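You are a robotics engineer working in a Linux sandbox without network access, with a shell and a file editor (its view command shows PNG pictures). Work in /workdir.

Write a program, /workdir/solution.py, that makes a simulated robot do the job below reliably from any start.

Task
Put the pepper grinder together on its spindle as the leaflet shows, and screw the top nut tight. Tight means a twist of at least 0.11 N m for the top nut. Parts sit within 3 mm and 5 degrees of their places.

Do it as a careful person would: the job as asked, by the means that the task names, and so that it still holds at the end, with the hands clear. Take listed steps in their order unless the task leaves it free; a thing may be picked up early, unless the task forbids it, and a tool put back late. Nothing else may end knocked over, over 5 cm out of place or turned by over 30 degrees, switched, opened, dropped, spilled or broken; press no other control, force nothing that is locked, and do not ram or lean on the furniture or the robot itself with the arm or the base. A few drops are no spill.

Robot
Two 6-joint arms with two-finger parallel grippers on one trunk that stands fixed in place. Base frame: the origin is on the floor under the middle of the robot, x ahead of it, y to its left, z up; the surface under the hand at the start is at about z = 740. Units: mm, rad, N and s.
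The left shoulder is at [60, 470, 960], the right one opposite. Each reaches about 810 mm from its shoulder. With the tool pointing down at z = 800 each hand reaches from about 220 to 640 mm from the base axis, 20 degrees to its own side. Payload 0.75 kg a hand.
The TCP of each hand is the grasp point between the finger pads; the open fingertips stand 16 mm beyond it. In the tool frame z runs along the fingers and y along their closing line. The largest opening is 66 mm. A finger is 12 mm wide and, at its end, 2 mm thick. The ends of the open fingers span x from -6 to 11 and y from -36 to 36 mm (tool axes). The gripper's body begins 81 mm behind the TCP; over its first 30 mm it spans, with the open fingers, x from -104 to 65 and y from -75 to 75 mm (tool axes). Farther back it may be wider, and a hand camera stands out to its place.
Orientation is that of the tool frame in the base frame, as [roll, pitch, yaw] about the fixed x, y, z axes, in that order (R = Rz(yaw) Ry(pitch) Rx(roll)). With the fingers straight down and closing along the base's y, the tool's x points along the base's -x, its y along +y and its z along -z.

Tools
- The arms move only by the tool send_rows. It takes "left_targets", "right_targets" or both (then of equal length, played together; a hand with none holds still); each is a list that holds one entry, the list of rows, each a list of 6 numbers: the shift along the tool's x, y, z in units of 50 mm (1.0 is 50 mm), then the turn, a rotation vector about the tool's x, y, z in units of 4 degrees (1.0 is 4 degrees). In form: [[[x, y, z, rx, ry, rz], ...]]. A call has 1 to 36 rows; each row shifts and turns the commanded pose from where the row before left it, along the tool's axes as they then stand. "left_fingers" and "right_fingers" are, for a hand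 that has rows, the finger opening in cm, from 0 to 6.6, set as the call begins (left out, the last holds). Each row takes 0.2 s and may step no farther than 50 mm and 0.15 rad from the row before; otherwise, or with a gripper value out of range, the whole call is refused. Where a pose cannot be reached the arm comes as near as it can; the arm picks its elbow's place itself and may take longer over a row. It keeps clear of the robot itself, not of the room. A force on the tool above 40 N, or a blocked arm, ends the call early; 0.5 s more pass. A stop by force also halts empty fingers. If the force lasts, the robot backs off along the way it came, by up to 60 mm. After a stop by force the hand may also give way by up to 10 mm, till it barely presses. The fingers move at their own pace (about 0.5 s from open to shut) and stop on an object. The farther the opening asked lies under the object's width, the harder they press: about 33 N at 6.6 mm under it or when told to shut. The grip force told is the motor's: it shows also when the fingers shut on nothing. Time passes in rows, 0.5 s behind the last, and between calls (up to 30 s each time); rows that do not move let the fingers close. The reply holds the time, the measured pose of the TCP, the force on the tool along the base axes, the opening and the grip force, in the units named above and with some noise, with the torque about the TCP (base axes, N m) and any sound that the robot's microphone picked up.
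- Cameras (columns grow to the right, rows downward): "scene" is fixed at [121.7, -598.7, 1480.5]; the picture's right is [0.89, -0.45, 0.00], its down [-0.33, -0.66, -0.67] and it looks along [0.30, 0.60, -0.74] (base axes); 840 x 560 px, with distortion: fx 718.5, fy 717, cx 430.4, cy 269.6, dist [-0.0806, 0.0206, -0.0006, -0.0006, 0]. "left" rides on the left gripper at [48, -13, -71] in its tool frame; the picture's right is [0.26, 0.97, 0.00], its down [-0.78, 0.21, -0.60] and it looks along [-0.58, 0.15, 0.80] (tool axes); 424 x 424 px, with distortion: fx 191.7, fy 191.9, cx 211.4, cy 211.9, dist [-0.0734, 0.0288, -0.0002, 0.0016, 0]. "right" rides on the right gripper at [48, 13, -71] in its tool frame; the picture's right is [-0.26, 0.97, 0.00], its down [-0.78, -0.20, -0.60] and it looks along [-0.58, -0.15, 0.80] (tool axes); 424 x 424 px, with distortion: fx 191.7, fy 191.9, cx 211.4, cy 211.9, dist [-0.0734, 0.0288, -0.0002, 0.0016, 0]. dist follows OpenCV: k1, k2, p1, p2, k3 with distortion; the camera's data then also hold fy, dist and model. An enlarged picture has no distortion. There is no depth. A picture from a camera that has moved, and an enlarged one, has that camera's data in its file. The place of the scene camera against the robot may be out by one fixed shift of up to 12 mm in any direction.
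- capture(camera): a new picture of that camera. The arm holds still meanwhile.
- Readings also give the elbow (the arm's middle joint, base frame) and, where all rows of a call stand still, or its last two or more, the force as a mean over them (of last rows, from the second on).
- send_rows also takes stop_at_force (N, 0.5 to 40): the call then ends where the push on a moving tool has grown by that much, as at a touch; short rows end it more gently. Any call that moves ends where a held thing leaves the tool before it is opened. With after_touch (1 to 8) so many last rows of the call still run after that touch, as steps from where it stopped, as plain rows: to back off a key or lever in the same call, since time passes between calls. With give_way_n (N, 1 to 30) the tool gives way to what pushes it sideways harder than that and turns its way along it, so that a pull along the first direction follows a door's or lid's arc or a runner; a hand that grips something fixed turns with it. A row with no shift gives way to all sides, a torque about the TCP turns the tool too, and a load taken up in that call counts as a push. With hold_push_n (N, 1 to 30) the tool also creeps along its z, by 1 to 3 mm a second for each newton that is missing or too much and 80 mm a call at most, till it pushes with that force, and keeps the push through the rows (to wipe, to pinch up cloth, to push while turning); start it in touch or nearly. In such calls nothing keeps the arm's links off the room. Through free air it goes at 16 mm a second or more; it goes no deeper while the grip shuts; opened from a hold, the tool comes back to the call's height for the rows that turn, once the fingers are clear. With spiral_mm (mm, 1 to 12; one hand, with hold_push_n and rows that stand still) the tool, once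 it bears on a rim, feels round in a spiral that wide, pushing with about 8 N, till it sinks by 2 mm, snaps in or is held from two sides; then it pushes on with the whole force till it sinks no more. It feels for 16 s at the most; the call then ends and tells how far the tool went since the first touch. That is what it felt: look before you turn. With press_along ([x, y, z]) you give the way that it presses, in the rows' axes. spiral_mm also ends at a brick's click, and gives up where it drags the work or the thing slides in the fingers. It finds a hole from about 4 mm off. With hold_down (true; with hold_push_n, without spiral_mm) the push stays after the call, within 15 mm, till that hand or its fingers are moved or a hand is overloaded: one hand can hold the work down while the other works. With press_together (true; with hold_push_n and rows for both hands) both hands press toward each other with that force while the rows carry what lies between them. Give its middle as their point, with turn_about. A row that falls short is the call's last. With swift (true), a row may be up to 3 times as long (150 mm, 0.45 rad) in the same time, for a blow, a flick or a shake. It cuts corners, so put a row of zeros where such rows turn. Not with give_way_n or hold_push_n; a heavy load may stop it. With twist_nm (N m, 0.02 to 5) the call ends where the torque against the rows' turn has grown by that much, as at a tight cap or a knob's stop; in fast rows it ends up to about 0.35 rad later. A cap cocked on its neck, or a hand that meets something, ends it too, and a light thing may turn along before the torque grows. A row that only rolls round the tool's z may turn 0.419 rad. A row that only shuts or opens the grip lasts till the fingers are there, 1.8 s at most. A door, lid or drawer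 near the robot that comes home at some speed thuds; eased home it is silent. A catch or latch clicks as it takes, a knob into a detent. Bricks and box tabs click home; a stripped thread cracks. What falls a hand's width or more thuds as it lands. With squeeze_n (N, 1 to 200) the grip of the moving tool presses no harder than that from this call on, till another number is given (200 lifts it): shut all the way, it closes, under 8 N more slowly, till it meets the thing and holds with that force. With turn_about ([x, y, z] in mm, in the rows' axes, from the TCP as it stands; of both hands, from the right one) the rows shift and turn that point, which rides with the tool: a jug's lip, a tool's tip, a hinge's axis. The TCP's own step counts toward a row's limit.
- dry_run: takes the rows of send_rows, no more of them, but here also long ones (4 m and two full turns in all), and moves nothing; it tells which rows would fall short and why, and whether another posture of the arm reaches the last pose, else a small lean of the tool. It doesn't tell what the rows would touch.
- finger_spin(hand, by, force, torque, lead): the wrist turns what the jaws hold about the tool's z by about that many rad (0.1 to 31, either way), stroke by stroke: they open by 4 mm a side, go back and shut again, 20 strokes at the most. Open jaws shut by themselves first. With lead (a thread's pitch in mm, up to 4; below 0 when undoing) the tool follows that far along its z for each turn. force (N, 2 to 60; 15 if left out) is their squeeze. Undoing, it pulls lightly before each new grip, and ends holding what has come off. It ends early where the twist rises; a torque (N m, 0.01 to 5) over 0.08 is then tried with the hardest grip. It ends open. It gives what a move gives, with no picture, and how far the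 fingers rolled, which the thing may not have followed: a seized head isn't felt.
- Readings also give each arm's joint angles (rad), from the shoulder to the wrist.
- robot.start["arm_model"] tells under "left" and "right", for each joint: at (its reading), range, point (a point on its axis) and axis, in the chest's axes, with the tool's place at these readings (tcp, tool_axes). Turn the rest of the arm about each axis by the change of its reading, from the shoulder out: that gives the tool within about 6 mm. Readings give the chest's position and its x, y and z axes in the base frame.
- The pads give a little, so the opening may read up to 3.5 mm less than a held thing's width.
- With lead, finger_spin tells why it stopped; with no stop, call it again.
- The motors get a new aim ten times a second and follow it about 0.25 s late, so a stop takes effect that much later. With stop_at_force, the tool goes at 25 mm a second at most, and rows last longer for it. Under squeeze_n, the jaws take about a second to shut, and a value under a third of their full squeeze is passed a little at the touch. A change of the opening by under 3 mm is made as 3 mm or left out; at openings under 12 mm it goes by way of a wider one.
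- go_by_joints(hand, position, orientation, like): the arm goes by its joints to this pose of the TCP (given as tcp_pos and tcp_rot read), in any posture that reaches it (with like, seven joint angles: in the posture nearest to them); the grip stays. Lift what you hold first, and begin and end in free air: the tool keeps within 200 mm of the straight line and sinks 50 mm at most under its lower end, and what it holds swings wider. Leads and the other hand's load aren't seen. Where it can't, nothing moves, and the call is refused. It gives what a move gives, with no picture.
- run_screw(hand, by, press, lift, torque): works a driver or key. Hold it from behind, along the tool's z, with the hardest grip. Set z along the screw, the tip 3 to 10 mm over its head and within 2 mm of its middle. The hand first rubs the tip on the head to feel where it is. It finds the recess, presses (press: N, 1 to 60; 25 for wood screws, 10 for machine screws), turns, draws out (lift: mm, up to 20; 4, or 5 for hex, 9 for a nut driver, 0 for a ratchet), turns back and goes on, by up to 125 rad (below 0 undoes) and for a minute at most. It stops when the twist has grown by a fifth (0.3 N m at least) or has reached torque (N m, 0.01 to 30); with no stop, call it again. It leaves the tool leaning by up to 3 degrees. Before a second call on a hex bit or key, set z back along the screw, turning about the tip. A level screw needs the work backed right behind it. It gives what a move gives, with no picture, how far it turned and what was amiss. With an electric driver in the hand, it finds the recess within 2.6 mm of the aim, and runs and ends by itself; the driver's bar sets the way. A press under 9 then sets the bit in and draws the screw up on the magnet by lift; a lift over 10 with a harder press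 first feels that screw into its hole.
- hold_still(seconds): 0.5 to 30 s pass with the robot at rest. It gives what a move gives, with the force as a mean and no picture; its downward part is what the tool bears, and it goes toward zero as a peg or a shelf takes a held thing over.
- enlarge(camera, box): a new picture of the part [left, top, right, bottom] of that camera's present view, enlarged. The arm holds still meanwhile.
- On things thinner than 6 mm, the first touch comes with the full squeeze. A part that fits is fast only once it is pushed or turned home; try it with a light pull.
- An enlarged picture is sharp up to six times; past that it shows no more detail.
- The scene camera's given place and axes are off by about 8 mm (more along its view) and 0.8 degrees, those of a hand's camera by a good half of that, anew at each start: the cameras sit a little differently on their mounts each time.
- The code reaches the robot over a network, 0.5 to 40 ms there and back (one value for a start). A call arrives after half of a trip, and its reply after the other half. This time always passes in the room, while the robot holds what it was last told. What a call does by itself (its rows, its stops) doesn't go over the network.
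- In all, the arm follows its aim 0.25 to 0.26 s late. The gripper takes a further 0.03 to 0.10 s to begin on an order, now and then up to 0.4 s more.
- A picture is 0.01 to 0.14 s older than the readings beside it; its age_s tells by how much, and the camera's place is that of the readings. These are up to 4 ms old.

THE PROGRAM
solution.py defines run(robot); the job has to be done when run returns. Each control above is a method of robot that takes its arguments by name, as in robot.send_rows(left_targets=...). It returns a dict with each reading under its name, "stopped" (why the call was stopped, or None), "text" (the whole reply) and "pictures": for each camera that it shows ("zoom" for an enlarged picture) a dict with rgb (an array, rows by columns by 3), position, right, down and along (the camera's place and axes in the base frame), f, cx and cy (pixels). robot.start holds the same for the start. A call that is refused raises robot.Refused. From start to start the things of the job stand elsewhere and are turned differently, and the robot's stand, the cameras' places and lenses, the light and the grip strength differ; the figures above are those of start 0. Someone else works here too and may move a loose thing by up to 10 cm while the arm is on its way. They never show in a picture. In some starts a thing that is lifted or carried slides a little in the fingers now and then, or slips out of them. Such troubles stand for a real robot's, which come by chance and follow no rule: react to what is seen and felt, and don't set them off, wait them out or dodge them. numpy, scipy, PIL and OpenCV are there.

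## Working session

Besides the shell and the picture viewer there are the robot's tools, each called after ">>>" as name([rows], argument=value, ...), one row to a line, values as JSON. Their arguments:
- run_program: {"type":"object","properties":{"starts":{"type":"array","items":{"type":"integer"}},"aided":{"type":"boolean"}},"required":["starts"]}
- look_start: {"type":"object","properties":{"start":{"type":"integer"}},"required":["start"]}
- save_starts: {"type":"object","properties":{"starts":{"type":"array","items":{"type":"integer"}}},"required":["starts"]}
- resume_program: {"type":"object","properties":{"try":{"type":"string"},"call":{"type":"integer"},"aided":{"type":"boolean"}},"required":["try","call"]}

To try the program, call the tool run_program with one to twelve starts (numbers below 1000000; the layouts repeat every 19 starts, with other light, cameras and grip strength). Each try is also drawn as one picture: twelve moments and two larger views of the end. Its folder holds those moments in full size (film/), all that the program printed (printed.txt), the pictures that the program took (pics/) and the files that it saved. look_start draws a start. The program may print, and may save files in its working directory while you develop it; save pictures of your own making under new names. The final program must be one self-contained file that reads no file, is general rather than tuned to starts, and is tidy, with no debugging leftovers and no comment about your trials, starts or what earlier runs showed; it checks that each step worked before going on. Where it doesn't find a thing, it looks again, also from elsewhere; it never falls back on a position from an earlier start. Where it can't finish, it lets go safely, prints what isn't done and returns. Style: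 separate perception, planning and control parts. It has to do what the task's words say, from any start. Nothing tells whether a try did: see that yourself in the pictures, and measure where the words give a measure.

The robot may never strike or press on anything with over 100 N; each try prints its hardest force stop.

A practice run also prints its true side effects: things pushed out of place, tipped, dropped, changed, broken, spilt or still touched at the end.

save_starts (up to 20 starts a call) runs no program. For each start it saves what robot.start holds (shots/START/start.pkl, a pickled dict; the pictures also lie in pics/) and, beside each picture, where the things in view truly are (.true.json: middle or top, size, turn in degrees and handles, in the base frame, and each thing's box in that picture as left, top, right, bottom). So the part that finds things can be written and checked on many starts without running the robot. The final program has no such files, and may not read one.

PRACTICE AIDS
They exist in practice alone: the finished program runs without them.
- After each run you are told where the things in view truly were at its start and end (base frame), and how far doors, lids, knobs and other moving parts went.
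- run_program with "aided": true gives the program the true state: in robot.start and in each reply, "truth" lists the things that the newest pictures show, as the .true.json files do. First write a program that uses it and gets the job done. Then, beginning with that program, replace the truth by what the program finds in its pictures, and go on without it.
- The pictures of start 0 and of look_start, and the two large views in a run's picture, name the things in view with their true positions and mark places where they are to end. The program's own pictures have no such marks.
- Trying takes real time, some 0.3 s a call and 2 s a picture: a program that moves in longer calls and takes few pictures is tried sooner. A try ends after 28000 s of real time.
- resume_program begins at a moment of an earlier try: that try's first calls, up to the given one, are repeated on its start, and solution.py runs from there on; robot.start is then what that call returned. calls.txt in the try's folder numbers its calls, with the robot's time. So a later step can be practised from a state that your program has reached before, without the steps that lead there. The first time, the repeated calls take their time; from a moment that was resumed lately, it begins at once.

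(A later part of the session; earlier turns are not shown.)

```bash
cd /workdir; cat src/e_plan.py
```

```text
# ======================================================================================
# Planning
# ======================================================================================

FULL_OPENING = 66.0
MAX_REACH = 598.0
ROLL_SPAN = 2.6
YAWS = np.radians(np.arange(-180, 180, 10))
TILTS = np.radians([0, 10, 20, 30, 35])

STEADY_TILT, STEADY_HEIGHT, STEADY_APPROACH = np.radians(75), 72.0, 65.0
STEADY_PAD = np.array([2.0, 0.0, 3.0])

Grasp = namedtuple("Grasp", "cost side tool")


def box_points(*spans, step=10.0):
    """Points on the faces of a box."""
    axes = [np.linspace(low, high, int(np.ceil(abs(high - low) / step)) + 1) for low, high in spans]
    points = np.stack(np.meshgrid(*axes), -1).reshape(-1, 3)
    return points[(points[..., None] == np.array(spans)).any((1, 2))]


def body_points(side):
    """The hand without its fingers, in the tool frame: rail, camera, bracket and wrist."""
    camera = -13 * SIDES[side]
    return np.vstack([box_points((-36, 16), (-75, 75), (-108, -81)),
                      box_points((16, 66), (camera - 11, camera + 11), (-92, -68)),
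                      box_points((-106, -25), (-32, 32), (-152, -106), step=14),
                      box_points((-35, 35), (-35, 35), (-230, -108), step=18)])


def finger_points(opening):
    slices = []
    for z in np.arange(18.5, -82, -10):
        grown = min((18.5 - z) / 70, 1)
        slices.append(box_points((-5 - 30 * grown, 9 + 15 * grown), (0, 3 + 27 * grown), (z, z)))
    finger = np.vstack(slices) + [0, opening / 2, 0]
    return np.vstack([finger, finger * [1, -1, 1]])


def open_width(name):
    """The finger opening with which a part is approached and let go."""
    return min(FULL_OPENING, grip_width(name) + 20)


def grip_width(name):
    solid = SOLIDS[name]
    return 2 * solid.r[np.abs(solid.z - PARTS[name].grip) < 30].max()


def pad_point(name):
    """Where a part is held, in the tool frame: mid-pad, but the nut on the wrist's axis."""
    return np.array([0.0 if name == "nut" else 2.0, 0.0, PARTS[name].pad])


def grip_poses(name, place, rotations):
    """The tool's poses, so turned, that have the part between the pads."""
    return pose(rotations, transform(place, PARTS[name].grip * UP) - rotations @ pad_point(name))


def planned_hold(name, tilt):
    """A part's pose in the tool frame when the hand takes it with this tilt."""
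    return inverse(grip_poses(name, np.eye(4), hand_turn(0, tilt)))


def upright_pose(hold, rotation, bottom):
    """The tool's pose, turned about like this, that holds the part upright with its bottom there."""
    rotation = turn_onto(rotation @ hold[:3, 2], UP) @ rotation
    return pose(rotation, bottom - rotation @ hold[:3, 3])


def upright_poses(hold, bottom):
    """Such poses for all yaws."""
    return shifted(pose(turn(YAWS[:, None] * UP)) @ upright_pose(hold, hand_turn(0, 0), np.zeros(3)), bottom)


def cheapest(grasps):
    return min(grasps, key=lambda grasp: grasp.cost)


def hover_height(name):
    """How far over its grip the hand looks at a part."""
    return 40.0 if name == "foot" else max(40.0, SOLIDS[name].height - PARTS[name].grip + 35)


def steady_poses(foot, rotations):
    """The tool's poses, so turned, that have the waist of the fitted barrel between the pads."""
    return pose(rotations, transform(foot, STEADY_HEIGHT * UP) - rotations @ STEADY_PAD)


def backed_off(tools):
    return shifted(tools, -STEADY_APPROACH * tools[..., :3, 2])


def hardship(strain, room):
    """The cost of working with this strain and this much room; it rises steeply at the limits."""
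    return strain ** 2 + 40 * np.maximum(strain - 0.85, 0) + 3 * np.maximum(1 - room / 28, 0) ** 2 + np.maximum(10 - room, 0)


class Planner:
    """Chooses arms, grips, spots and routes that can be reached and keep clear of things."""

    def __init__(self, world):
        self.world, self.models = world, world.calibration.models
        self.bodies = {side: body_points(side) for side in SIDES}

    def strain(self, side, tools, easy_twist=1.0):
        """How hard these poses are for the arm: 0 is easy, above 1 is not to be tried."""
        model = self.models[side]
        kinematics, angles = model.kinematics, model.motor_angles(tools)
        reach = np.linalg.norm(kinematics.wrist(tools) - kinematics.shoulder, axis=-1)
        spare = np.minimum(angles - kinematics.limits[:, 0], kinematics.limits[:, 1] - angles).min(-1)
        return np.max([(reach - MAX_REACH) / 50 + 1, (0.35 - spare) / 0.25, (0.6 - angles[..., 4]) / 0.35,
                       (np.abs(angles[..., 3]) - easy_twist) / 0.6, 0 * reach], 0)

    def posts(self, bodies):
        """Upright cylinders (x, y, radius, top) round these (solid, place)."""
        posts = []
        for solid, place in bodies:
            for piece in (BARE_FOOT, SPINDLE_END) if solid is SOLIDS["foot"] else (solid,):
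                shell = transform(place, piece.shell(count=8))
                middle = (shell.min(0) + shell.max(0))[:2] / 2
                posts.append((*middle, np.linalg.norm(shell[:, :2] - middle, axis=1).max(), shell[:, 2].max()))
        return posts

    def clearance(self, side, tools, opening, posts, load=np.zeros((0, 3))):
        """The least room that the hand, its load and the forearm have at each of these poses."""
        kinematics = self.models[side].kinematics
        own = np.vstack([self.bodies[side], finger_points(opening), load])
        points = own @ tools[:, :3, :3].transpose(0, 2, 1) + tools[:, None, :3, 3]
        elbows, wrists = kinematics.links(kinematics.angles(tools))[0], kinematics.wrist(tools)
        forearm = wrists[:, None] + np.linspace(0, 1, 12)[:, None] * (elbows - wrists)[:, None]
        room = points[:, :len(self.bodies[side]), 2].min(1) - TABLE_Z
        for cloud, thickness in ((points, 0), (forearm, 40)):
            x, y, z = np.moveaxis(cloud, -1, 0).astype(np.float32)
            recess = np.maximum(np.minimum(0.3 * (z - TABLE_Z), 0.7 * (LEAFLET_TOP - z)), 0)
            gaps = np.maximum(self.world.wall + recess - x, z - LEAFLET_TOP)
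            for post_x, post_y, radius, top in posts:
                gaps = np.minimum(gaps, np.maximum(np.hypot(x - post_x, y - post_y) - radius, z - top))
            room = np.minimum(room, gaps.min(1) - thickness)
        return room

    def costs(self, side, tools, rises, opening, posts):
        """The cost of working at each pose and at these heights over it; infinite where that is not possible."""
        flat = tools.reshape(-1, 4, 4)
        strain = np.max([self.strain(side, shifted(flat, rise * UP)) for rise in rises], 0)
        costs, able = np.full(len(flat), np.inf), strain <= 1
        strain = strain + 0.1 * np.abs(self.models[side].motor_angles(flat)[:, 5])
        if able.any():
            room = self.clearance(side, shifted(flat[able], min(rises) * UP), opening, posts)
            costs[able] = np.where(room > 7, strain[able] ** 2 + 3 * np.clip(1 - room / 28, 0, 1) ** 2, np.inf)
        return costs.reshape(tools.shape[:-2])

    def best(self, side, tools, rises, name, bodies):
        costs = self.costs(side, tools, rises, open_width(name), self.posts(bodies))
        return Grasp(costs.min(), side, tools[costs.argmin()])

    def on_table(self, side, name, hold, place, bodies):
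        """The best pose of the hand that holds a part, so held, upright at this place."""
        return self.best(side, upright_poses(hold, place[:3, 3]), (0, hover_height(name)), name, bodies)

    def on_spindle(self, side, name, hold, foot, bodies):
        """The best pose of the hand that holds a part, so held, on the spindle's tip."""
        low = self.stop_height(side, name, hold) - SPINDLE_TOP
        return self.best(side, upright_poses(hold, foot[:3, 3] + SPINDLE_TOP * UP), (low, low / 2, 20), name, bodies)

    def stop_height(self, side, name, hold):
        """How high a part's bottom is over the table when the hand can follow it no farther down the spindle."""
        body = transform(inverse(hold), self.bodies[side])
        overhead = body[np.hypot(body[:, 0], body[:, 1]) < 13, 2].min(initial=np.inf)
        return max(PARTS[name].seat + 2.0, SPINDLE_TOP + 6 - overhead)

    def fitting(self, name, place, foot, bodies):
        """The best grasp of a part at this place with which it can go onto the spindle."""
        grasps = []
        for side, tilt in itertools.product(SIDES, TILTS[:1] if name == "nut" else TILTS):
            hold = planned_hold(name, tilt)
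            grasp = self.on_table(side, name, hold, place, bodies + [(SOLIDS["foot"], foot)])
            onward = self.on_spindle(side, name, hold, foot, bodies).cost if np.isfinite(grasp.cost) else 0
            grasps.append(grasp._replace(cost=grasp.cost + onward + abs(np.degrees(tilt) - PARTS[name].lean) / 30))
        return cheapest(grasps)

    def carrying(self, name, spot):
        """The best grasp of a part with which it can be stood on this spot."""
        grasps, bodies = [], self.world.bodies(name)
        for side, tilt in itertools.product(SIDES, TILTS):
            hold = planned_hold(name, tilt)
            grasp = self.on_table(side, name, hold, self.world.places[name], bodies)
            onward = self.on_table(side, name, hold, spot, bodies).cost if np.isfinite(grasp.cost) else 0
            grasps.append(grasp._replace(cost=grasp.cost + onward))
        return cheapest(grasps)

    def steadying(self, side, foot):
        """The best grasp of the fitted barrel from the hand's own side."""
        tools = steady_poses(foot, hand_turn(-SIDES[side] * np.radians(np.arange(70, 140, 5)), STEADY_TILT))
        costs = np.max([hardship(self.strain(side, each, 1.8), self.clearance(side, each, FULL_OPENING, []))
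                        for each in (tools, backed_off(tools))], 0)
        return Grasp(costs.min(), side, tools[costs.argmin()])

    def turning(self, side, foot):
        """The grasp of the nut on the spindle at the start of a stroke."""
        waist = np.arctan2(*(foot[:3, 3] - self.models[side].kinematics.shoulder)[1::-1])
        rotations = hand_turn(waist + ROLL_SPAN * np.linspace(1, -1, 9), 0)
        tools = grip_poses("nut", shifted(foot, PARTS["nut"].seat * UP), rotations)
        strain = self.strain(side, shifted(tools, hover_height("nut") * UP))
        return Grasp(hardship(strain, self.clearance(side, tools, open_width("nut"), [])).max(), side, tools[0])

    def tightening(self, foot):
        """The best grasps of the nut by one hand and of the barrel by the other."""
        pairs = [(self.turning(side, foot), self.steadying(other, foot)) for side, other in itertools.permutations(SIDES)]
        return min(pairs, key=lambda pair: pair[0].cost + pair[1].cost)

    def free_spots(self, name, count):
        """Roomy spots among the parts, near the middle between the arms, the best first."""
        radius = SOLIDS[name].radius
        (near, right), (far, left) = self.world.area + [[radius], [-radius]]
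        spots = np.stack(np.meshgrid(np.arange(near, far, 8), np.arange(right, left, 8)), -1).reshape(-1, 2)
        room = np.min([np.linalg.norm(spots - post[:2], axis=1) - post[2] - radius
                       for post in self.posts(self.world.bodies(name))], 0)
        merit = np.minimum(room, 50) - 0.3 * np.maximum(spots[:, 0] - 320, 0) - 0.2 * np.abs(spots[:, 1])
        merit[room < 12] = -np.inf
        chosen = []
        while len(chosen) < count and np.isfinite(merit.max(initial=-np.inf)):
            chosen.append(spots[merit.argmax()])
            merit[np.linalg.norm(spots - chosen[-1], axis=1) < 35] = -np.inf
        return [standing(spot) for spot in chosen]

    def job_cost(self, foot):
        """The cost of the rest of the job with the foot at this place; a part that needs a new grip counts high."""
        total = 2 * sum(grasp.cost for grasp in self.tightening(foot))
        names = [name for name in PARTS if name in self.world.places and name != "foot"]
        for index, name in enumerate(names):
            bodies = self.world.bodies("foot", *self.world.stack, *names[:index + 1])
            cost = self.fitting(name, self.world.places[name], foot, bodies).cost
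            if np.isinf(cost):
                hold = planned_hold(name, np.radians(PARTS[name].lean))
                cost = 5 + min(100, *(self.on_spindle(side, name, hold, foot, bodies).cost for side in SIDES))
            total += cost
        return total

    def work_spot(self):
        """Where to move the foot and with which grasp; None if it stands well enough."""
        best, move = self.job_cost(self.world.places["foot"]) - 4, None
        for spot in self.free_spots("foot", 8):
            grasp = self.carrying("foot", spot)
            if grasp.cost < best:
                cost = grasp.cost + self.job_cost(spot)
                if cost < best:
                    best, move = cost, (spot, grasp)
        return move

    def next_grasp(self, name, place):
        """The best grasp of a part at this place with which it can be fitted now."""
        world = self.world
        return self.fitting(name, place, world.places["foot"], world.bodies(name, "foot", *world.stack))

    def relay(self, name):
        """A spot from which the part can be fitted, and the grasp that takes it there."""
        options = [(spot, self.carrying(name, spot)) for spot in self.free_spots(name, 14)]
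        costs = [grasp.cost + self.next_grasp(name, spot).cost for spot, grasp in options]
        if not np.isfinite(costs).any():
            raise Failure(f"no hand can bring the {PARTS[name].title} to the spindle")
        return options[np.argmin(costs)]

    def resting_spot(self, side, name, hold):
        """A spot on which this hand can stand the part that it holds, the best for going on from."""
        spots = self.free_spots(name, 14)
        costs = [self.on_table(side, name, hold, spot, self.world.bodies()).cost
                 + (0 if name == "foot" else min(self.next_grasp(name, spot).cost, 5)) for spot in spots]
        if not np.isfinite(costs).any():
            raise Failure(f"there is no room to put the {PARTS[name].title} down")
        return spots[np.argmin(costs)]

    def lookouts(self, side, spot):
        """Poses, high over everything, from which the hand's camera sees this spot and what is round it."""
        yaws = np.radians(np.arange(-180, 180, 20))
        tools = pose(hand_turn(yaws, np.radians(15)), np.c_[spot - 60 * np.c_[np.cos(yaws), np.sin(yaws)], 0 * yaws + 960])
        costs, chosen = self.costs(side, tools, (0,), FULL_OPENING, []), []
        while np.isfinite(costs.min()) and len(chosen) < 3:
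            chosen.append(tools[costs.argmin()])
            costs[np.cos(yaws - yaws[costs.argmin()]) > 0.6] = np.inf
        return chosen

    def tip_looks(self, side, name, hold, tool):
        """Two poses near this one, in which the held part is on the tip, from which the camera sees the tip past it."""
        model, solid = self.models[side], SOLIDS[name]
        tip = transform(tool, hold[:3, 3])
        end = tip + np.array([(x, y, z) for x in (-5, 5) for y in (-5, 5) for z in (4, -15)])
        sideways, fingers = tool[:3, 1], finger_shadow(model.mount, grip_width(name), 0.04)
        shifts = np.array([up * UP + across * sideways + out * np.cross(sideways, UP) for up in (22, 30, 40, 55)
                           for across in (-25, -12, 0, 12, 25) for out in (-20, 0, 15, 30, 45)])
        tools = shifted(tool, shifts)
        able = self.clearance(side, tools, grip_width(name), self.posts(self.world.bodies())) > 10
        for index in np.flatnonzero(able):
            camera, part = tools[index] @ model.mount, inverse(tools[index] @ hold)
            able[index] = not (fingers(transform(inverse(camera), end)).any()
                               or solid.hides(transform(part, end), transform(part, camera[:3, 3])).any())
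        if not able.any():
            raise Setback("the spindle's tip cannot be seen past it")
        tools = tools[able]
        costs = np.linalg.norm(shifts[able], axis=1) / 500 + 2 * np.maximum(self.strain(side, tools) - 1, 0)
        sights = unit((tools @ model.mount)[:, :3, 3] - tip)
        merit = np.minimum(angle_between(sights[:, None], sights), 0.45) - 1.2 * costs - costs[:, None]
        return tools[list(np.unravel_index(merit.argmax(), merit.shape))]

    def heading(self, side, tool):
        """The hand's yaw, counted the way round that the wrist can turn."""
        waist = self.models[side].kinematics.angles(tool)[0]
        return waist + (np.arctan2(-tool[0, 1], tool[1, 1]) - waist + np.pi) % (2 * np.pi) - np.pi

    def leg(self, side, start, end, step):
        """Poses about step apart from start to end, drawn in where they lie beyond the arm's reach."""
        kinematics = self.models[side].kinematics
        swing = self.heading(side, end) - self.heading(side, start)
        turning = abs(swing) + angle_between(start[:3, 2], turn(-swing * UP) @ end[:3, 2])
        count = int(np.ceil(max(np.linalg.norm(end[:3, 3] - start[:3, 3]) / step, turning / 0.12, 1e-3)))
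        shares = np.arange(1, count + 1) / count
        tools = between(start, pose(turn(-swing * UP) @ end[:3, :3], end[:3, 3]), shares)
        tools[:, :3, :3] = turn(shares[:, None] * swing * UP) @ tools[:, :3, :3]
        out = kinematics.wrist(tools) - kinematics.shoulder
        level = np.linalg.norm(out[:, :2], axis=1)
        excess = np.maximum(level - np.sqrt(MAX_REACH ** 2 - out[:, 2] ** 2), 0)
        return shifted(tools, -excess[:, None] * unit(out * [1, 1, 0]))

    def swing(self, side, start, end):
        """Poses on the way on which all joints turn evenly from start to end."""
        kinematics = self.models[side].kinematics
        first, last = kinematics.angles(start), kinematics.angles(end)
        return kinematics.tool(np.linspace(first, last, int(np.abs(last - first).max() / 0.08) + 2)[1:])

    def route(self, side, start, goal, opening, step, load=np.zeros((0, 3))):
        """The lowest way from start to goal that keeps clear, or else the clearest one."""
        posts, options = self.posts(self.world.bodies()), []
        ends = self.clearance(side, np.array([start, goal]), opening, posts, load).min()
        for height, back in itertools.product((0, 810, 870, 950, 1000, 1060), (0, 70)):
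            rise, fall = (shifted(end, max(height - end[2, 3], 0) * UP) for end in (start, goal))
            across = self.leg(side, rise, fall, 10)
            stations = [start, rise, shifted(across[len(across) // 2], [-back, 0, 0]), fall, goal]
            tools = np.vstack([self.leg(side, a, b, step) for a, b in zip(stations, stations[1:])
                               if not np.allclose(a, b)] or [goal[None]])
            room = min(self.clearance(side, tools, opening, posts, load).min(), 25, ends)
            options.append((room - 10 * max(self.strain(side, tools).max() - 1.4, 0), tools))
            if options[-1][0] >= min(25, ends) - 1:
                break
        room, tools = max(options, key=lambda option: option[0])
        if room < min(3, ends - 5):
            raise Failure(f"the {side} hand has no clear way")
        return tools
```

>>> run_program(starts=[0,1,4,11], aided=true)

```text
start 0: the program ran to its end; ended at 588 s after 609 calls; force stops 0; side effects: pm nut on the floor; picture: runs/024_start0/film.png
truly, at the start (base frame, mm): pepper grinder foot middle [365.0, -232.0, 823.0], turned 71.0 degrees; cone burr middle [375.0, 82.0, 749.0], turned -31.0 degrees; ring burr middle [383.0, 151.0, 748.0], turned 47.0 degrees; spindle bush middle [439.0, 180.0, 752.0], turned -103.0 degrees; pepper grinder barrel middle [354.0, -19.0, 787.0], turned 121.0 degrees; spindle guide middle [459.0, -281.0, 747.0], turned -118.0 degrees; pepper grinder head middle [455.0, -135.0, 756.0], turned -163.0 degrees; brass collar middle [534.0, 24.0, 744.0], turned -46.0 degrees; top nut middle [462.0, -17.0, 750.0], turned 127.0 degrees; leaflet middle [674.0, -165.0, 873.0], turned -90.0 degrees
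truly, at the end (base frame, mm): pepper grinder foot middle [358.0, -117.0, 823.0], turned 80.0 degrees; pepper grinder barrel middle [358.0, -117.0, 801.0], turned -144.0 degrees; spindle guide middle [358.0, -117.0, 849.0], turned -38.0 degrees; pepper grinder head middle [358.0, -116.0, 873.0], turned 107.0 degrees; brass collar middle [358.0, -117.0, 893.0], turned -105.0 degrees; leaflet middle [674.0, -165.0, 873.0], turned -90.0 degrees
brass collar: it is not where it was
top nut: the hand was stopped on its way (stopped in row 6 (right hand): the held thing left the tool; the commanded pose is now the measured one)
top nut: it slipped out of the fingers
Not done: the top nut was not found

start 1: the program ran to its end; ended at 701 s after 714 calls; force stops 0; side effects: none; picture: runs/024_start1/film.png
truly, at the start (base frame, mm): pepper grinder foot middle [432.0, -123.0, 823.0], turned 78.0 degrees; cone burr middle [454.0, 38.0, 749.0], turned -13.0 degrees; ring burr middle [349.0, 104.0, 748.0], turned 73.0 degrees; spindle bush middle [338.0, 22.0, 752.0], turned 64.0 degrees; pepper grinder barrel middle [424.0, 141.0, 787.0], turned 17.0 degrees; spindle guide middle [276.0, -190.0, 747.0], turned -118.0 degrees; pepper grinder head middle [367.0, 280.0, 756.0], turned -107.0 degrees; brass collar middle [475.0, -243.0, 744.0], turned 159.0 degrees; top nut middle [382.0, -19.0, 750.0], turned 21.0 degrees; leaflet middle [624.0, -65.0, 873.0], turned -90.0 degrees; fountain tower middle [790.0, -85.0, 824.0], turned 90.0 degrees; fountain auger middle [785.0, 10.0, 829.0], turned 90.0 degrees; leaflet middle [616.0, 360.0, 873.0], turned 90.0 degrees
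truly, at the end (base frame, mm): pepper grinder foot middle [280.0, -44.0, 823.0], turned 80.0 degrees; pepper grinder barrel middle [280.0, -44.0, 801.0], turned -2.0 degrees; spindle guide middle [280.0, -45.0, 849.0], turned -178.0 degrees; pepper grinder head middle [281.0, -44.0, 873.0], turned -74.0 degrees; brass collar middle [280.0, -44.0, 893.0], turned -128.0 degrees; top nut middle [280.0, -44.0, 907.0], turned -77.0 degrees; leaflet middle [616.0, 360.0, 873.0], turned 90.0 degrees
top nut: it sits askew in the fingers
DONE

start 4: the program ran to its end; ended at 630 s after 639 calls; force stops 0; side effects: none; picture: runs/024_start4/film.png
truly, at the start (base frame, mm): pepper grinder foot middle [413.0, -79.0, 823.0], turned -168.0 degrees; cone burr middle [348.0, 215.0, 749.0], turned -23.0 degrees; ring burr middle [523.0, 2.0, 748.0], turned 78.0 degrees; spindle bush middle [309.0, -21.0, 752.0], turned 127.0 degrees; pepper grinder barrel middle [373.0, 120.0, 787.0], turned 156.0 degrees; spindle guide middle [421.0, -225.0, 747.0], turned 1.0 degrees; pepper grinder head middle [484.0, 193.0, 756.0], turned 66.0 degrees; brass collar middle [388.0, -3.0, 744.0], turned 85.0 degrees; top nut middle [423.0, 41.0, 750.0], turned -64.0 degrees; leaflet middle [666.0, 310.0, 873.0], turned 90.0 degrees
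truly, at the end (base frame, mm): pepper grinder foot middle [332.0, 47.0, 823.0], turned -168.0 degrees; pepper grinder barrel middle [332.0, 46.0, 801.0], turned 172.0 degrees; spindle guide middle [332.0, 46.0, 849.0], turned 93.0 degrees; pepper grinder head middle [332.0, 46.0, 873.0], turned -2.0 degrees; brass collar middle [331.0, 46.0, 893.0], turned 53.0 degrees; top nut middle [332.0, 47.0, 907.0], turned -123.0 degrees
spindle guide: it is not where it was
DONE

start 11: the program ran to its end; ended at 714 s after 686 calls; force stops 0; side effects: none; picture: runs/024_start11/film.png
truly, at the start (base frame, mm): pepper grinder foot middle [429.0, 18.0, 823.0], turned 94.0 degrees; cone burr middle [354.0, 116.0, 749.0], turned -3.0 degrees; ring burr middle [331.0, -205.0, 748.0], turned -64.0 degrees; spindle bush middle [438.0, 168.0, 752.0], turned 38.0 degrees; pepper grinder barrel middle [416.0, 239.0, 787.0], turned 176.0 degrees; spindle guide middle [453.0, -69.0, 747.0], turned -119.0 degrees; pepper grinder head middle [524.0, 306.0, 756.0], turned 79.0 degrees; brass collar middle [489.0, 154.0, 744.0], turned -25.0 degrees; top nut middle [461.0, 93.0, 750.0], turned -100.0 degrees; leaflet middle [674.0, -15.0, 873.0], turned -90.0 degrees; leaflet middle [666.0, 410.0, 873.0], turned 90.0 degrees
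truly, at the end (base frame, mm): pepper grinder foot middle [337.0, 9.0, 823.0], turned 47.0 degrees; pepper grinder barrel middle [338.0, 8.0, 801.0], turned -177.0 degrees; spindle guide middle [338.0, 8.0, 849.0], turned -83.0 degrees; pepper grinder head middle [337.0, 8.0, 873.0], turned -3.0 degrees; brass collar middle [337.0, 8.0, 893.0], turned -19.0 degrees; top nut middle [337.0, 9.0, 907.0], turned -180.0 degrees
top nut: it is not where it was
DONE
```

```bash
cd /workdir; grep -n "SNAP\|PRINT\|STOPPED\|PICKED\|FOUND" runs/024_start0/out.txt; awk '/SNAP nut/{f=1} f' runs/024_start0/out.txt | head -60
```

```text
28:140 SNAP foot
37:149 PICKED foot right tilt 10 yaw 40 grip at [ 2.04  0.43 -0.66] axis [-0.17  0.   -0.99] ([361.0, -236.0, 849.0], 1)
47:159 SNAP cone
58:170 PICKED cone right tilt 20 yaw 50 grip at [ 2.08  0.4  13.94] axis [-0.33 -0.01 -0.95] ([373.0, 78.0, 770.0], 0)
92:199 SNAP ring
105:212 PICKED ring left tilt 0 yaw 10 grip at [ 3.26  0.34 12.27] axis [-0.  0. -1.] ([380.0, 155.0, 774.0], 1)
126:234 PICKED ring right tilt 35 yaw 30 grip at [-0.04  0.21 12.87] axis [-0.57 -0.   -0.82] ([343.0, 118.0, 767.0], 1)
165:268 SNAP bush
175:278 PICKED bush left tilt 30 yaw 10 grip at [ 1.61  0.35 10.05] axis [-0.5  -0.   -0.87] ([437.0, 182.0, 781.0], 1)
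211:308 SNAP barrel
221:318 PICKED barrel right tilt 20 yaw -20 grip at [2.9  0.2  2.52] axis [-0.35 -0.   -0.94] ([350.0, -25.0, 808.0], 2)
261:352 SNAP guide
272:363 PICKED guide right tilt 20 yaw -30 grip at [ 1.92  0.36 14.25] axis [-0.34 -0.   -0.94] ([455.0, -283.0, 776.0], 1)
306:392 SNAP head
320:403 PICKED head right tilt 20 yaw 120 grip at [0.81 0.63 9.23] axis [-0.33  0.   -0.94] ([451.0, -136.0, 782.0], 1)
356:434 SNAP collar
360:438 PRINT brass collar: it is not where it was
363:442 FOUND collar [519.3  115.95 740.  ] [0. 0. 1.] ([517.0, 118.0, 744.0], 0)
374:453 PICKED collar left tilt 35 yaw -0 grip at [ 1.8   0.41 15.73] axis [-0.57 -0.01 -0.82] ([516.0, 121.0, 770.0], 1)
412:486 SNAP nut
429:500 PICKED nut left tilt 30 yaw -40 grip at [-0.03  0.36 12.73] axis [-0.47 -0.01 -0.88] ([460.0, -15.0, 770.0], 1)
456:525 PICKED nut right tilt 0 yaw 70 grip at [-1.02  0.13 17.5 ] axis [-0.11  0.04 -0.99] ([350.0, -40.0, 772.0], 2)
457:526    STOPPED send_rows stopped in row 6 (right hand): the held thing left the tool; the commanded pose is now the measured one
460:526 PRINT top nut: the hand was stopped on its way (stopped in row 6 (right hand): the held thing left the tool; the commanded pose is now the measured one)
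461:526 PRINT top nut: it slipped out of the fingers
508:609 PRINT Not done: the top nut was not found
486 SNAP nut
487       l go rows 10 [458.36 -16.98 811.65] miss [ 1.08 -1.73  5.39] [-0.4  0.1  0. ] F [ 2. -1.  5.] op 39.7
489     locate look_at nut 0.62 [462.75 -18.47 749.6 ] d [ 0.48  0.96 -0.4 ] tilt 0.0
490       l take rows 4 [456.59 -12.7  765.74] miss [-1.17  1.59 -1.12] [ 0.4  0.2 -0.1] F [-3.  4.  4.] op 39.7
491       l settle rows 5 [456.16 -14.09 757.13] miss [-1.61  0.2  -1.73] [-0.   0.  -0.1] F [-6.  8.  5.] op 39.7
492       l settle rows 5 [456.4  -14.87 758.13] miss [-1.37 -0.58 -0.73] [ 0.1  0.1 -0. ] F [-7.  9.  5.] op 39.7
493       l settle rows 5 [456.38 -15.06 757.83] miss [-1.39 -0.77 -1.03] [ 0.1  0.  -0.2] F [-7. 10.  5.] op 39.7
494       l settle rows 5 [458.42 -13.39 758.13] miss [ 0.66  0.9  -0.72] [0.  0.1 0.3] F [-6.  9.  5.] op 39.7
495       l settle rows 5 [458.89 -13.62 758.55] miss [ 1.13  0.67 -0.31] [ 0.1 -0.2 -0. ] F [-2.  5.  4.] op 39.7
496       l settle rows 5 [457.89 -14.31 758.45] miss [ 0.12 -0.02 -0.41] [ 0.1 -0.1 -0. ] F [-6.  8.  4.] op 39.7
497       l take rows 2 [458.25 -15.2  758.74] miss [ 0.49 -0.91 -0.12] [-0.2 -0.1 -0.1] F [-1.  1.  3.] op 19.2
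498       l pick rows 6 [456.67 -12.02 778.94] miss [ -1.09   2.27 -19.92] [1.  0.7 0.3] F [ 5. -6. -8.] op 19.2
500     locate measure_hold nut 0.59 [461.41 -15.31 769.69] d [ 0.81 -0.22  0.15] tilt 0.9
500     locate measure_hold nut 0.63 [461.46 -15.37 769.67] d [-0.07  0.41  0.4 ] tilt 2.5
500     locate measure_hold nut 0.62 [461.45 -15.36 769.68] d [0.05 0.32 0.3 ] tilt 2.4
500     locate measure_hold nut 0.64 [461.44 -15.35 769.68] d [0.08 0.32 0.26] tilt 1.4
500     hold [-0.03  0.36 12.73] [-28.05  -0.51]
500 PICKED nut left tilt 30 yaw -40 grip at [-0.03  0.36 12.73] axis [-0.47 -0.01 -0.88] ([460.0, -15.0, 770.0], 1)
501       l go rows 11 [353.37 -24.79 785.34] miss [ -0.39   1.89 -13.89] [0.9 0.4 0.2] F [  8. -11.  -8.] op 19.2
503     locate measure_hold nut 0.71 [353.68 -30.4  776.02] d [-0.01  0.16  0.1 ] tilt 0.2
503     hold [ 0.07  0.35 12.57] [-27.82  -0.52]
504       l set_down rows 2 [355.86 -30.65 786.45] miss [ 2.09 -3.77 17.3 ] [-1.2 -0.7  0. ] F [-2.  2.  3.] op 19.2
505       l settle rows 5 [350.23 -24.79 759.54] miss [-3.54  2.09 -2.62] [ 0.6  0.7 -0.2] F [-6.  7.  4.] op 19.2
506       l settle rows 5 [353.84 -27.22 761.23] miss [ 0.07 -0.34 -0.93] [ 0.1 -0.1  0.1] F [-6.  8.  5.] op 19.2
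507       l set_down rows 3 [354.35 -28.42 758.93] miss [ 0.58 -1.54  1.77] [-0.3 -0.4 -0. ] F [-5.  8.  5.] op 19.2
508       l let_go rows 2 [354.44 -28.72 757.73] miss [ 0.67 -1.84  0.57] [-0.3 -0.4 -0. ] F [-8. 11.  5.] op 41.2
509       l let_go rows 4 [352.77 -25.44 797.76] miss [ -1.     1.44 -16.39] [1.  0.5 0.2] F [ 0. -1. -8.] op 41.2
511     locate look_at nut 0.53 [354.62 -35.13 748.71] d [-0.1  -0.81 -1.29] tilt 0.0
512       l go rows 20 [ 277.23  449.46 1045.24] miss [-2.77 -0.54 -4.76] [-0.8  0.6 -0.1] F [-2. -1. -6.] op 41.2
513       r go rows 17 [357.3  -34.14 809.48] miss [2.67 0.98 2.78] [ 0.  -0.2  0.1] F [1. 1. 4.] op 40.5
515     locate look_at nut 0.66 [353.65 -34.97 750.45] d [-0.97  0.16  1.74] tilt 0.1
516       r take rows 4 [354.19 -35.24 770.87] miss [ 0.53 -0.27  1.42] [ 0.  -0.2  0.3] F [1. 1. 4.] op 40.5
517       r settle rows 5 [352.39 -36.13 758.9 ] miss [-1.26 -1.16 -2.54] [-0.5  0.3 -0.2] F [-2. -6.  4.] op 40.5
518       r settle rows 5 [352.85 -34.76 758.98] miss [-0.81  0.21 -2.47] [-0.  -0.  -0.1] F [3. 4. 2.] op 40.5
519       r settle rows 5 [351.92 -35.63 759.2 ] miss [-1.74 -0.66 -2.24] [-0.2  0.2  0.4] F [-1. -1.  2.] op 40.5
520       r settle rows 5 [352.63 -34.84 761.89] miss [-1.02  0.13  0.44] [0.  0.1 0.3] F [1. 2. 2.] op 40.5
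521       r settle rows 5 [353.84 -34.75 762.29] miss [0.18 0.22 0.84] [0.1 0.  0.2] F [-3. -3.  2.] op 40.5
522       r take rows 2 [354.24 -34.65 762.28] miss [0.59 0.32 0.84] [ 0.2 -0.  -0. ] F [ -6. -10.   4.] op 19.8
523       r pick rows 6 [351.06 -39.57 784.58] miss [ -2.6   -4.6  -16.87] [-1.3  1.  -0. ] F [ 0.  2. -8.] op 19.8
525     locate measure_hold nut 0.52 [350.52 -39.22 770.17] d [ 0.23  0.85 -2.91] tilt 0.7
525     locate measure_hold nut 0.52 [349.85 -40.1  771.8 ] d [-0.34  0.05  0.34] tilt 1.6
525     locate measure_hold nut 0.52 [349.21 -40.8  773.18] d [-0.51 -0.11  0.63] tilt 3.0
525     locate measure_hold nut 0.60 [350.65 -38.41 769.36] d [-0.5   0.01  0.52] tilt 1.9
525     hold [-1.02  0.13 17.5 ] [-6.32  2.02]
525 PICKED nut right tilt 0 yaw 70 grip at [-1.02  0.13 17.5 ] axis [-0.11  0.04 -0.99] ([350.0, -40.0, 772.0], 2)
526    STOPPED send_rows stopped in row 6 (right hand): the held thing left the tool; the commanded pose is now the measured one
526     heard: thud
526       r go rows 11 [289.5  -64.07 882.09] miss [-68.09  17.17 -73.06] [-3.9  1.5  8.8] F [-3. -7. -1.] op 0.0
526 PRINT top nut: the hand was stopped on its way (stopped in row 6 (right hand): the held thing left the tool; the commanded pose is now the measured one)
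526 PRINT top nut: it slipped out of the fingers
527       r find rows 3 [288.85 -64.88 949.27] miss [ -0.65  -0.81 -10.73] [-0.8  0.5  0.2] F [ 2.  2. -6.] op 0.0
528       r go rows 5 [ 260.26 -116.46  956.08] miss [ 0.76 -0.44 -3.92] [-0.4  0.2 -0.1] F [ 6. 10. -0.] op 65.9
530       r find rows 1 [ 260.25 -116.56  956.18] miss [ 0.75 -0.53 -3.82] [-0.4  0.2 -0.1] F [ 6.  9. -0.] op 65.9
531       r go rows 11 [ 318.3  -116.9   960.79] miss [-1.2  -0.88  0.79] [ 0.5 -0.4 -0. ] F [-7. -7. -3.] op 65.9
533       r find rows 1 [ 318.4  -116.81  960.89] miss [-1.1  -0.78  0.89] [ 0.5 -0.4 -0. ] F [-6. -7. -2.] op 65.9
534       r go rows 20 [229.75 -65.38 961.94] miss [ 0.25 -1.31  1.94] [ 0.6 -0.2  0. ] F [ -2. -10.  -2.] op 65.9
537       r find rows 1 [229.75 -65.28 962.04] miss [ 0.25 -1.21  2.04] [ 0.6 -0.2  0. ] F [ -2. -10.  -2.] op 65.9
538       r go rows 12 [ 277.69 -451.03 1042.91] miss [-2.31 -1.03 -7.09] [1.3 0.1 0.1] F [-0.  0. -5.] op 65.9
539       l go rows 14 [256.87  -9.9  959.91] miss [-2.63  2.2  -0.09] [0.2 0.1 0.4] F [-4. 13. -2.] op 66.0
543       l find rows 1 [256.85 -10.11 959.92] miss [-2.65  2.   -0.08] [0.1 0.1 0.4] F [-4. 11. -2.] op 66.0
```

View /workdir/runs/024_start0/film.png

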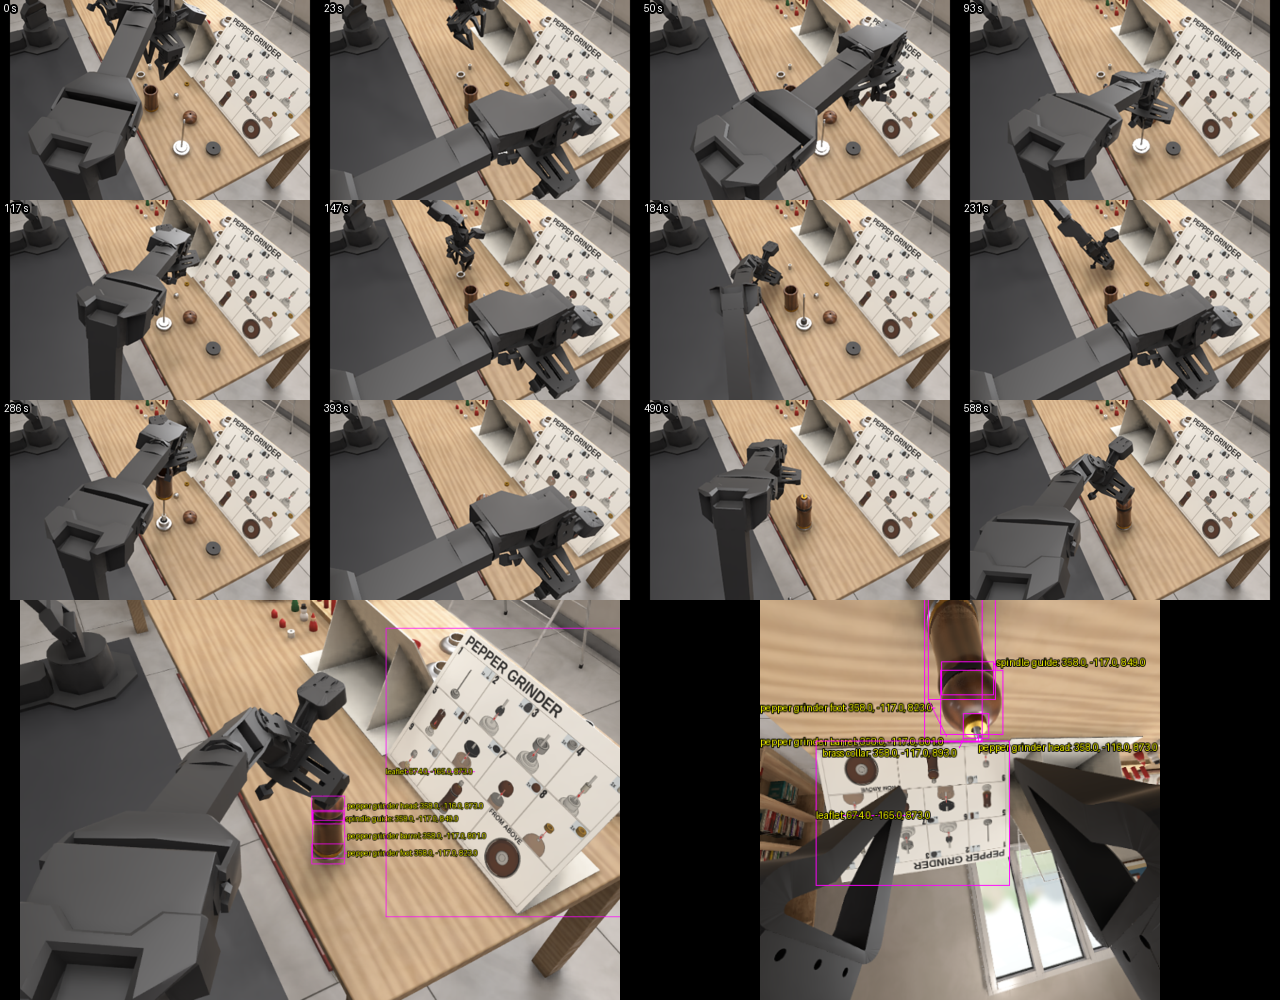

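```bash
cd /workdir; for s in 1 4 11; do echo == $s; grep "PRINT\|STOPPED\|FOUND\|GAP\|STROKE\|heard\|ENTER.*False\|check_seat" runs/024_start$s/out.txt | cut -c1-170; done; ls runs/024_start1; cat runs/024_start1/printed.txt
```

```text
== 1
195     locate check_seat cone 0.80 [287.81 -45.75 768.96] d [-0.04  0.65  0.96] tilt 0.1
242     locate check_seat ring 0.85 [286.62 -44.74 767.08] d [-1.01  1.4   0.08] tilt 0.1
293     locate check_seat bush 0.82 [288.13 -45.99 790.28] d [-0.21  0.42  1.28] tilt 0.1
335     locate check_seat barrel 0.75 [288.11 -45.73 801.86] d [0.13 0.49 0.36] tilt 0.3
372     locate check_seat guide 0.81 [287.7  -45.62 849.54] d [-0.72 -0.67  0.04] tilt 0.0
415     locate check_seat head 0.68 [288.35 -45.35 874.17] d [0.3  0.87 1.17] tilt 0.1
451     locate check_seat collar 0.80 [287.51 -45.21 893.22] d [-0.48  0.17  0.22] tilt 0.1
490   ENTER nut False
493 PRINT top nut: it sits askew in the fingers
535   ENTER nut False
560   STROKE (6.0, True) False
567   GAP 6.1 rel 90.0
579   GAP 4.6 rel 90.0
585   STROKE (np.float64(4.557590499294861), False) False
591   GAP 2.5 rel 153.0
598   STROKE (np.float64(2.520864314968776), False) False
604   GAP 3.0 rel 215.0
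611   STROKE (np.float64(3.003757867949389), np.False_) False
617   GAP 2.2 rel 278.0
624   STROKE (np.float64(2.167336174339539), np.True_) False
630   GAP 1.4 rel 342.0
651   STROKE (np.float64(1.4210569815055578), np.False_) False
657   GAP 0.4 rel 46.0
678   STROKE (np.float64(0.4238003852418615), np.False_) False
684   GAP -0.4 rel 110.0
704   STROKE (np.float64(-0.3891877985951169), np.False_) True
710   GAP -1.0 rel 203.0
713 PRINT DONE
== 4
196     heard: thud
199     locate check_seat cone 0.79 [327.88  48.65 769.41] d [-0.91 -1.11  1.41] tilt 0.4
244     locate check_seat ring 0.82 [327.54  47.3  767.46] d [-1.64 -2.4   0.46] tilt 0.1
281     locate check_seat bush 0.70 [327.05  44.95 789.95] d [ 0.06 -0.82  0.95] tilt 0.2
326     locate check_seat barrel 0.73 [328.21  48.91 803.41] d [-0.79  0.05  1.91] tilt 0.6
330 PRINT spindle guide: it is not where it was
334 FOUND guide [ 345.43 -232.03  740.  ] [0. 0. 1.] ([347.0, -233.0, 747.0], 0)
372     locate check_seat guide 0.77 [327.47  45.41 849.81] d [0.85 0.12 0.31] tilt 0.2
410     locate check_seat head 0.59 [329.04  49.49 875.61] d [-0.07  0.41  2.61] tilt 0.1
454     locate check_seat collar 0.76 [326.77  45.31 893.05] d [-0.05 -0.11  0.05] tilt 0.1
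498   STROKE (6.0, True) False
505   GAP 4.9 rel 287.0
518   GAP 5.1 rel 287.0
525   STROKE (np.float64(5.12320031978561), np.True_) False
531   GAP 4.1 rel 349.0
537   STROKE (np.float64(4.081733257219639), False) False
543   GAP 3.3 rel 58.0
550   STROKE (np.float64(3.303021157251351), np.False_) False
556   GAP 2.4 rel 120.0
562   STROKE (np.float64(2.4331986845560323), np.False_) False
568   GAP 1.6 rel 192.0
575   STROKE (np.float64(1.6496557129468101), np.False_) False
581   GAP 0.8 rel 254.0
602   STROKE (np.float64(0.8213813099343952), np.False_) False
608   GAP 0.0 rel 317.0
629   STROKE (np.float64(0.03807965791679635), np.False_) True
635   GAP -0.5 rel 45.0
638 PRINT DONE
== 11
204     locate check_seat cone 0.78 [338.54   2.43 767.28] d [-0.91  0.8  -0.72] tilt 0.2
248     locate check_seat ring 0.85 [339.13   3.8  765.77] d [ 1.36 -1.76 -1.23] tilt 0.2
296     locate check_seat bush 0.76 [337.7    3.52 789.02] d [-1.79  2.01  0.02] tilt 0.3
339     locate check_seat barrel 0.72 [338.97   3.48 800.62] d [ 0.48  0.46 -0.88] tilt 0.3
380     locate check_seat guide 0.83 [337.66   5.75 848.4 ] d [ 0.02 -0.66 -1.1 ] tilt 0.2
427     locate check_seat head 0.70 [338.24   3.17 872.41] d [-0.63  0.46 -0.59] tilt 0.0
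472     locate check_seat collar 0.64 [339.04   2.96 891.78] d [ 0.28 -0.17 -1.22] tilt 0.2
475 PRINT top nut: it is not where it was
483 FOUND nut [461.96  88.78 740.  ] [0. 0. 1.] ([461.0, 93.0, 750.0], 0)
526   STROKE (6.0, True) False
533   GAP 4.9 rel 6.0
546   GAP 4.7 rel 6.0
556   STROKE (np.float64(4.693198133442138), False) False
562   GAP 4.4 rel 102.0
574   STROKE (np.float64(4.412585813471878), False) False
580   GAP 3.2 rel 167.0
588   STROKE (np.float64(3.2136671154544274), np.False_) False
594   GAP 2.5 rel 231.0
601   STROKE (np.float64(2.5351402673992425), np.False_) False
607   GAP 1.7 rel 295.0
618   STROKE (np.float64(1.705720808023898), np.False_) False
624   GAP 1.0 rel 357.0
645   STROKE (np.float64(0.9710815189505411), np.False_) False
651   GAP 0.1 rel 60.0
676   STROKE (np.float64(0.06866413348825517), np.False_) True
682   GAP -0.6 rel 133.0
685 PRINT DONE
calls.txt
film
film.png
log.pkl
out.txt
pics
printed.txt
snap_130.pkl
snap_152.pkl
snap_195.pkl
snap_242.pkl
snap_293.pkl
snap_335.pkl
snap_372.pkl
snap_415.pkl
snap_451.pkl
snap_562.pkl
solution.py
top nut: it sits askew in the fingers
DONE
```

```bash
cd /workdir; tail -45 runs/024_start4/out.txt | cut -c1-200; grep -h "hold \[" runs/024_start*/out.txt | wc -l
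```

```text
600     ROLL (np.float64(2.1988903985997594), 0.2) {} q5 2.20 [329.21  51.93 919.53] F [0.5, 0.2, 1.9] T [-0.03, 0.0, 0.01] op 19.9 29.9
601     ROLL (np.float64(2.498890398599759), 0.2) {} q5 2.49 [329.21  52.04 919.51] F [-2.1, 3.7, 1.6] T [-0.16, -0.11, 0.01] op 19.9 30.0
602     ROLL (2.6, 0.2) {} q5 2.59 [329.3   51.94 919.51] F [4.2, -5.3, 5.1] T [0.23, 0.18, 0.0] op 19.9 30.2
602   STROKE (np.float64(0.8213813099343952), np.False_) False
603       l let_go rows 2 [329.42  52.13 919.35] miss [-0.52  0.33 -1.85] [-0.1 -0.1  0.7] F [ 3. -3.  4.] op 41.0
604       l let_go rows 3 [328.43  53.99 937.2 ] miss [ -1.51   2.19 -15.99] [1.1 0.8 0.6] F [ 1. -1. -5.] op 41.0
605     ROLL (-2.6, 0.41) {} q5 -2.59 [328.94  53.16 940.3 ] F [6.6, -10.4, 0.5] T [0.3, 0.09, -0.07] op 41.0 0.0
607     locate sight_nut head 0.58 [329.42  51.16 875.51] d [-0.18  0.22  0.14] tilt 0.0
607       true ('foot', 332, 47, 823, -168, 0) ('nut', 332, 47, 908, 149, 0)
608     locate sight_nut nut 0.67 [329.88  52.09 909.55] d [ 0.46  0.93 -0.78] tilt 0.1
608   GAP 0.0 rel 317.0
609       l take rows 3 [329.53  51.63 926.6 ] miss [-0.35 -0.45 -1.95] [-0.1  0.1  0.1] F [ 4. -5.  3.] op 41.0
610       l settle rows 5 [329.07  52.24 922.02] miss [-0.81  0.16  1.47] [-0.1  0.1  0.3] F [ 3. -4.  4.] op 41.0
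611       l settle rows 5 [329.44  52.43 920.35] miss [-0.44  0.34 -0.2 ] [-0.2 -0.1 -0.2] F [ 2. -4.  3.] op 41.0
612       l take rows 2 [329.62  52.31 920.27] miss [-0.26  0.22 -0.28] [-0.3 -0.2 -0.2] F [ 3. -4.  6.] op 19.6
613     ROLL (np.float64(-2.293912538551663), 0.2) {} q5 -2.30 [329.82  52.32 920.26] F [-0.3, -1.3, 3.3] T [-0.07, -0.08, 0.05] op 19.6 30.3
614     ROLL (np.float64(-1.993912538551663), 0.2) {} q5 -2.00 [329.83  52.4  920.19] F [0.5, -2.6, 4.0] T [0.17, -0.11, 0.01] op 19.6 30.2
615     ROLL (np.float64(-1.6939125385516636), 0.2) {} q5 -1.70 [329.83  52.39 920.2 ] F [-4.1, 5.9, -0.3] T [-0.11, -0.18, 0.02] op 19.6 30.1
616     ROLL (np.float64(-1.3939125385516649), 0.2) {} q5 -1.40 [329.91  52.3  920.07] F [-1.9, 2.1, 1.6] T [-0.23, -0.37, 0.03] op 19.6 29.5
617     ROLL (np.float64(-1.0939125385516664), 0.2) {} q5 -1.10 [329.91  52.2  920.07] F [3.7, -4.9, 6.0] T [0.28, 0.05, 0.01] op 19.6 29.8
618     ROLL (np.float64(-0.7939125385516677), 0.2) {} q5 -0.80 [329.91  52.1  919.97] F [-1.0, 2.1, 1.6] T [-0.22, -0.09, 0.03] op 19.6 30.1
619     ROLL (np.float64(-0.49391253855166856), 0.2) {} q5 -0.50 [329.8   52.11 919.95] F [2.6, -3.3, 4.1] T [0.2, 0.02, -0.01] op 19.6 30.3
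620     ROLL (np.float64(-0.19391253855166818), 0.2) {} q5 -0.20 [329.71  52.21 919.86] F [3.2, -4.9, 4.8] T [0.3, 0.1, -0.02] op 19.6 30.1
621     ROLL (np.float64(0.1060874614483332), 0.2) {} q5 0.10 [329.61  52.1  919.88] F [0.5, -0.3, 2.7] T [0.09, -0.02, -0.03] op 19.6 30.4
622     ROLL (np.float64(0.4060874614483353), 0.2) {} q5 0.40 [329.71  51.9  919.58] F [-2.8, 4.5, 0.0] T [-0.32, -0.21, 0.06] op 19.6 30.5
623     ROLL (np.float64(0.7060874614483372), 0.2) {} q5 0.70 [329.71  51.9  919.48] F [-0.9, 1.8, 0.8] T [-0.07, -0.27, 0.04] op 19.6 29.8
624     ROLL (np.float64(1.006087461448338), 0.2) {} q5 1.00 [329.71  51.89 919.49] F [3.5, -4.2, 3.4] T [0.26, 0.01, -0.02] op 19.6 30.5
625     ROLL (np.float64(1.3060874614483378), 0.2) {} q5 1.29 [329.61  52.01 919.47] F [2.2, -3.2, 3.0] T [0.14, -0.04, 0.05] op 19.6 30.1
626     ROLL (np.float64(1.606087461448336), 0.2) {} q5 1.58 [329.71  51.89 919.29] F [1.7, -2.4, 3.6] T [-0.07, -0.17, 0.1] op 19.4 29.7
627     ROLL (np.float64(1.9060874614483332), 0.2) {} q5 1.88 [329.72  52.1  919.29] F [-6.7, 9.2, 0.3] T [-0.31, -0.19, 0.22] op 19.0 29.8
628     ROLL (np.float64(2.20608746144833), 0.2) {} q5 2.18 [329.73  52.22 919.27] F [-7.3, 9.7, -0.1] T [-0.22, -0.31, 0.26] op 19.0 29.8
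629     ROLL (np.float64(2.5060874614483275), 0.2) {} q5 2.46 [330.11  52.11 919.27] F [-1.3, 1.6, 0.3] T [0.09, 0.11, 0.34] op 19.4 29.6
629   STROKE (np.float64(0.03807965791679635), np.False_) True
630       l let_go rows 2 [330.14  52.71 919.3 ] miss [ 0.26  0.62 -1.24] [-0.1 -0.2  0.6] F [-1.  2.  1.] op 41.3
631       l let_go rows 3 [328.87  54.16 938.96] miss [ -1.     2.07 -13.59] [1.2 0.7 0.3] F [-0.  0. -6.] op 41.3
632     ROLL (-2.6, 0.41) {} q5 -2.59 [329.28  53.94 940.96] F [-1.0, 2.4, -4.6] T [-0.23, -0.27, 0.0] op 41.3 0.0
634     locate sight_nut head 0.57 [329.39  51.41 875.14] d [-0.03  0.25 -0.38] tilt 0.0
634       true ('foot', 332, 47, 823, -168, 0) ('nut', 332, 47, 907, -123, 0)
635     locate sight_nut nut 0.71 [329.97  52.44 908.59] d [ 0.59  1.03 -0.58] tilt 0.1
635   GAP -0.5 rel 45.0
636       r withdraw rows 2 [329.15  49.19 818.31] miss [0.72 1.22 0.95] [ 0.5 -0.1 -0.1] F [2. 1. 1.] op 65.6
637       r withdraw rows 5 [347.02 -11.95 825.35] miss [ 2.23  1.03 -7.56] [ 0.1  0.8 -0.6] F [ 8.  8. -9.] op 65.6
638       r withdraw rows 35 [ 280.29 -449.42 1048.1 ] miss [ 0.29  0.58 -1.9 ] [1.2 0.2 0.5] F [9. 1. 3.] op 65.6
638 PRINT DONE
639       l go rows 16 [ 280.92  449.27 1047.91] miss [ 0.92 -0.73 -2.09] [-0.1  0.3 -0. ] F [ 6. -1.  1.] op 41.3
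146
```

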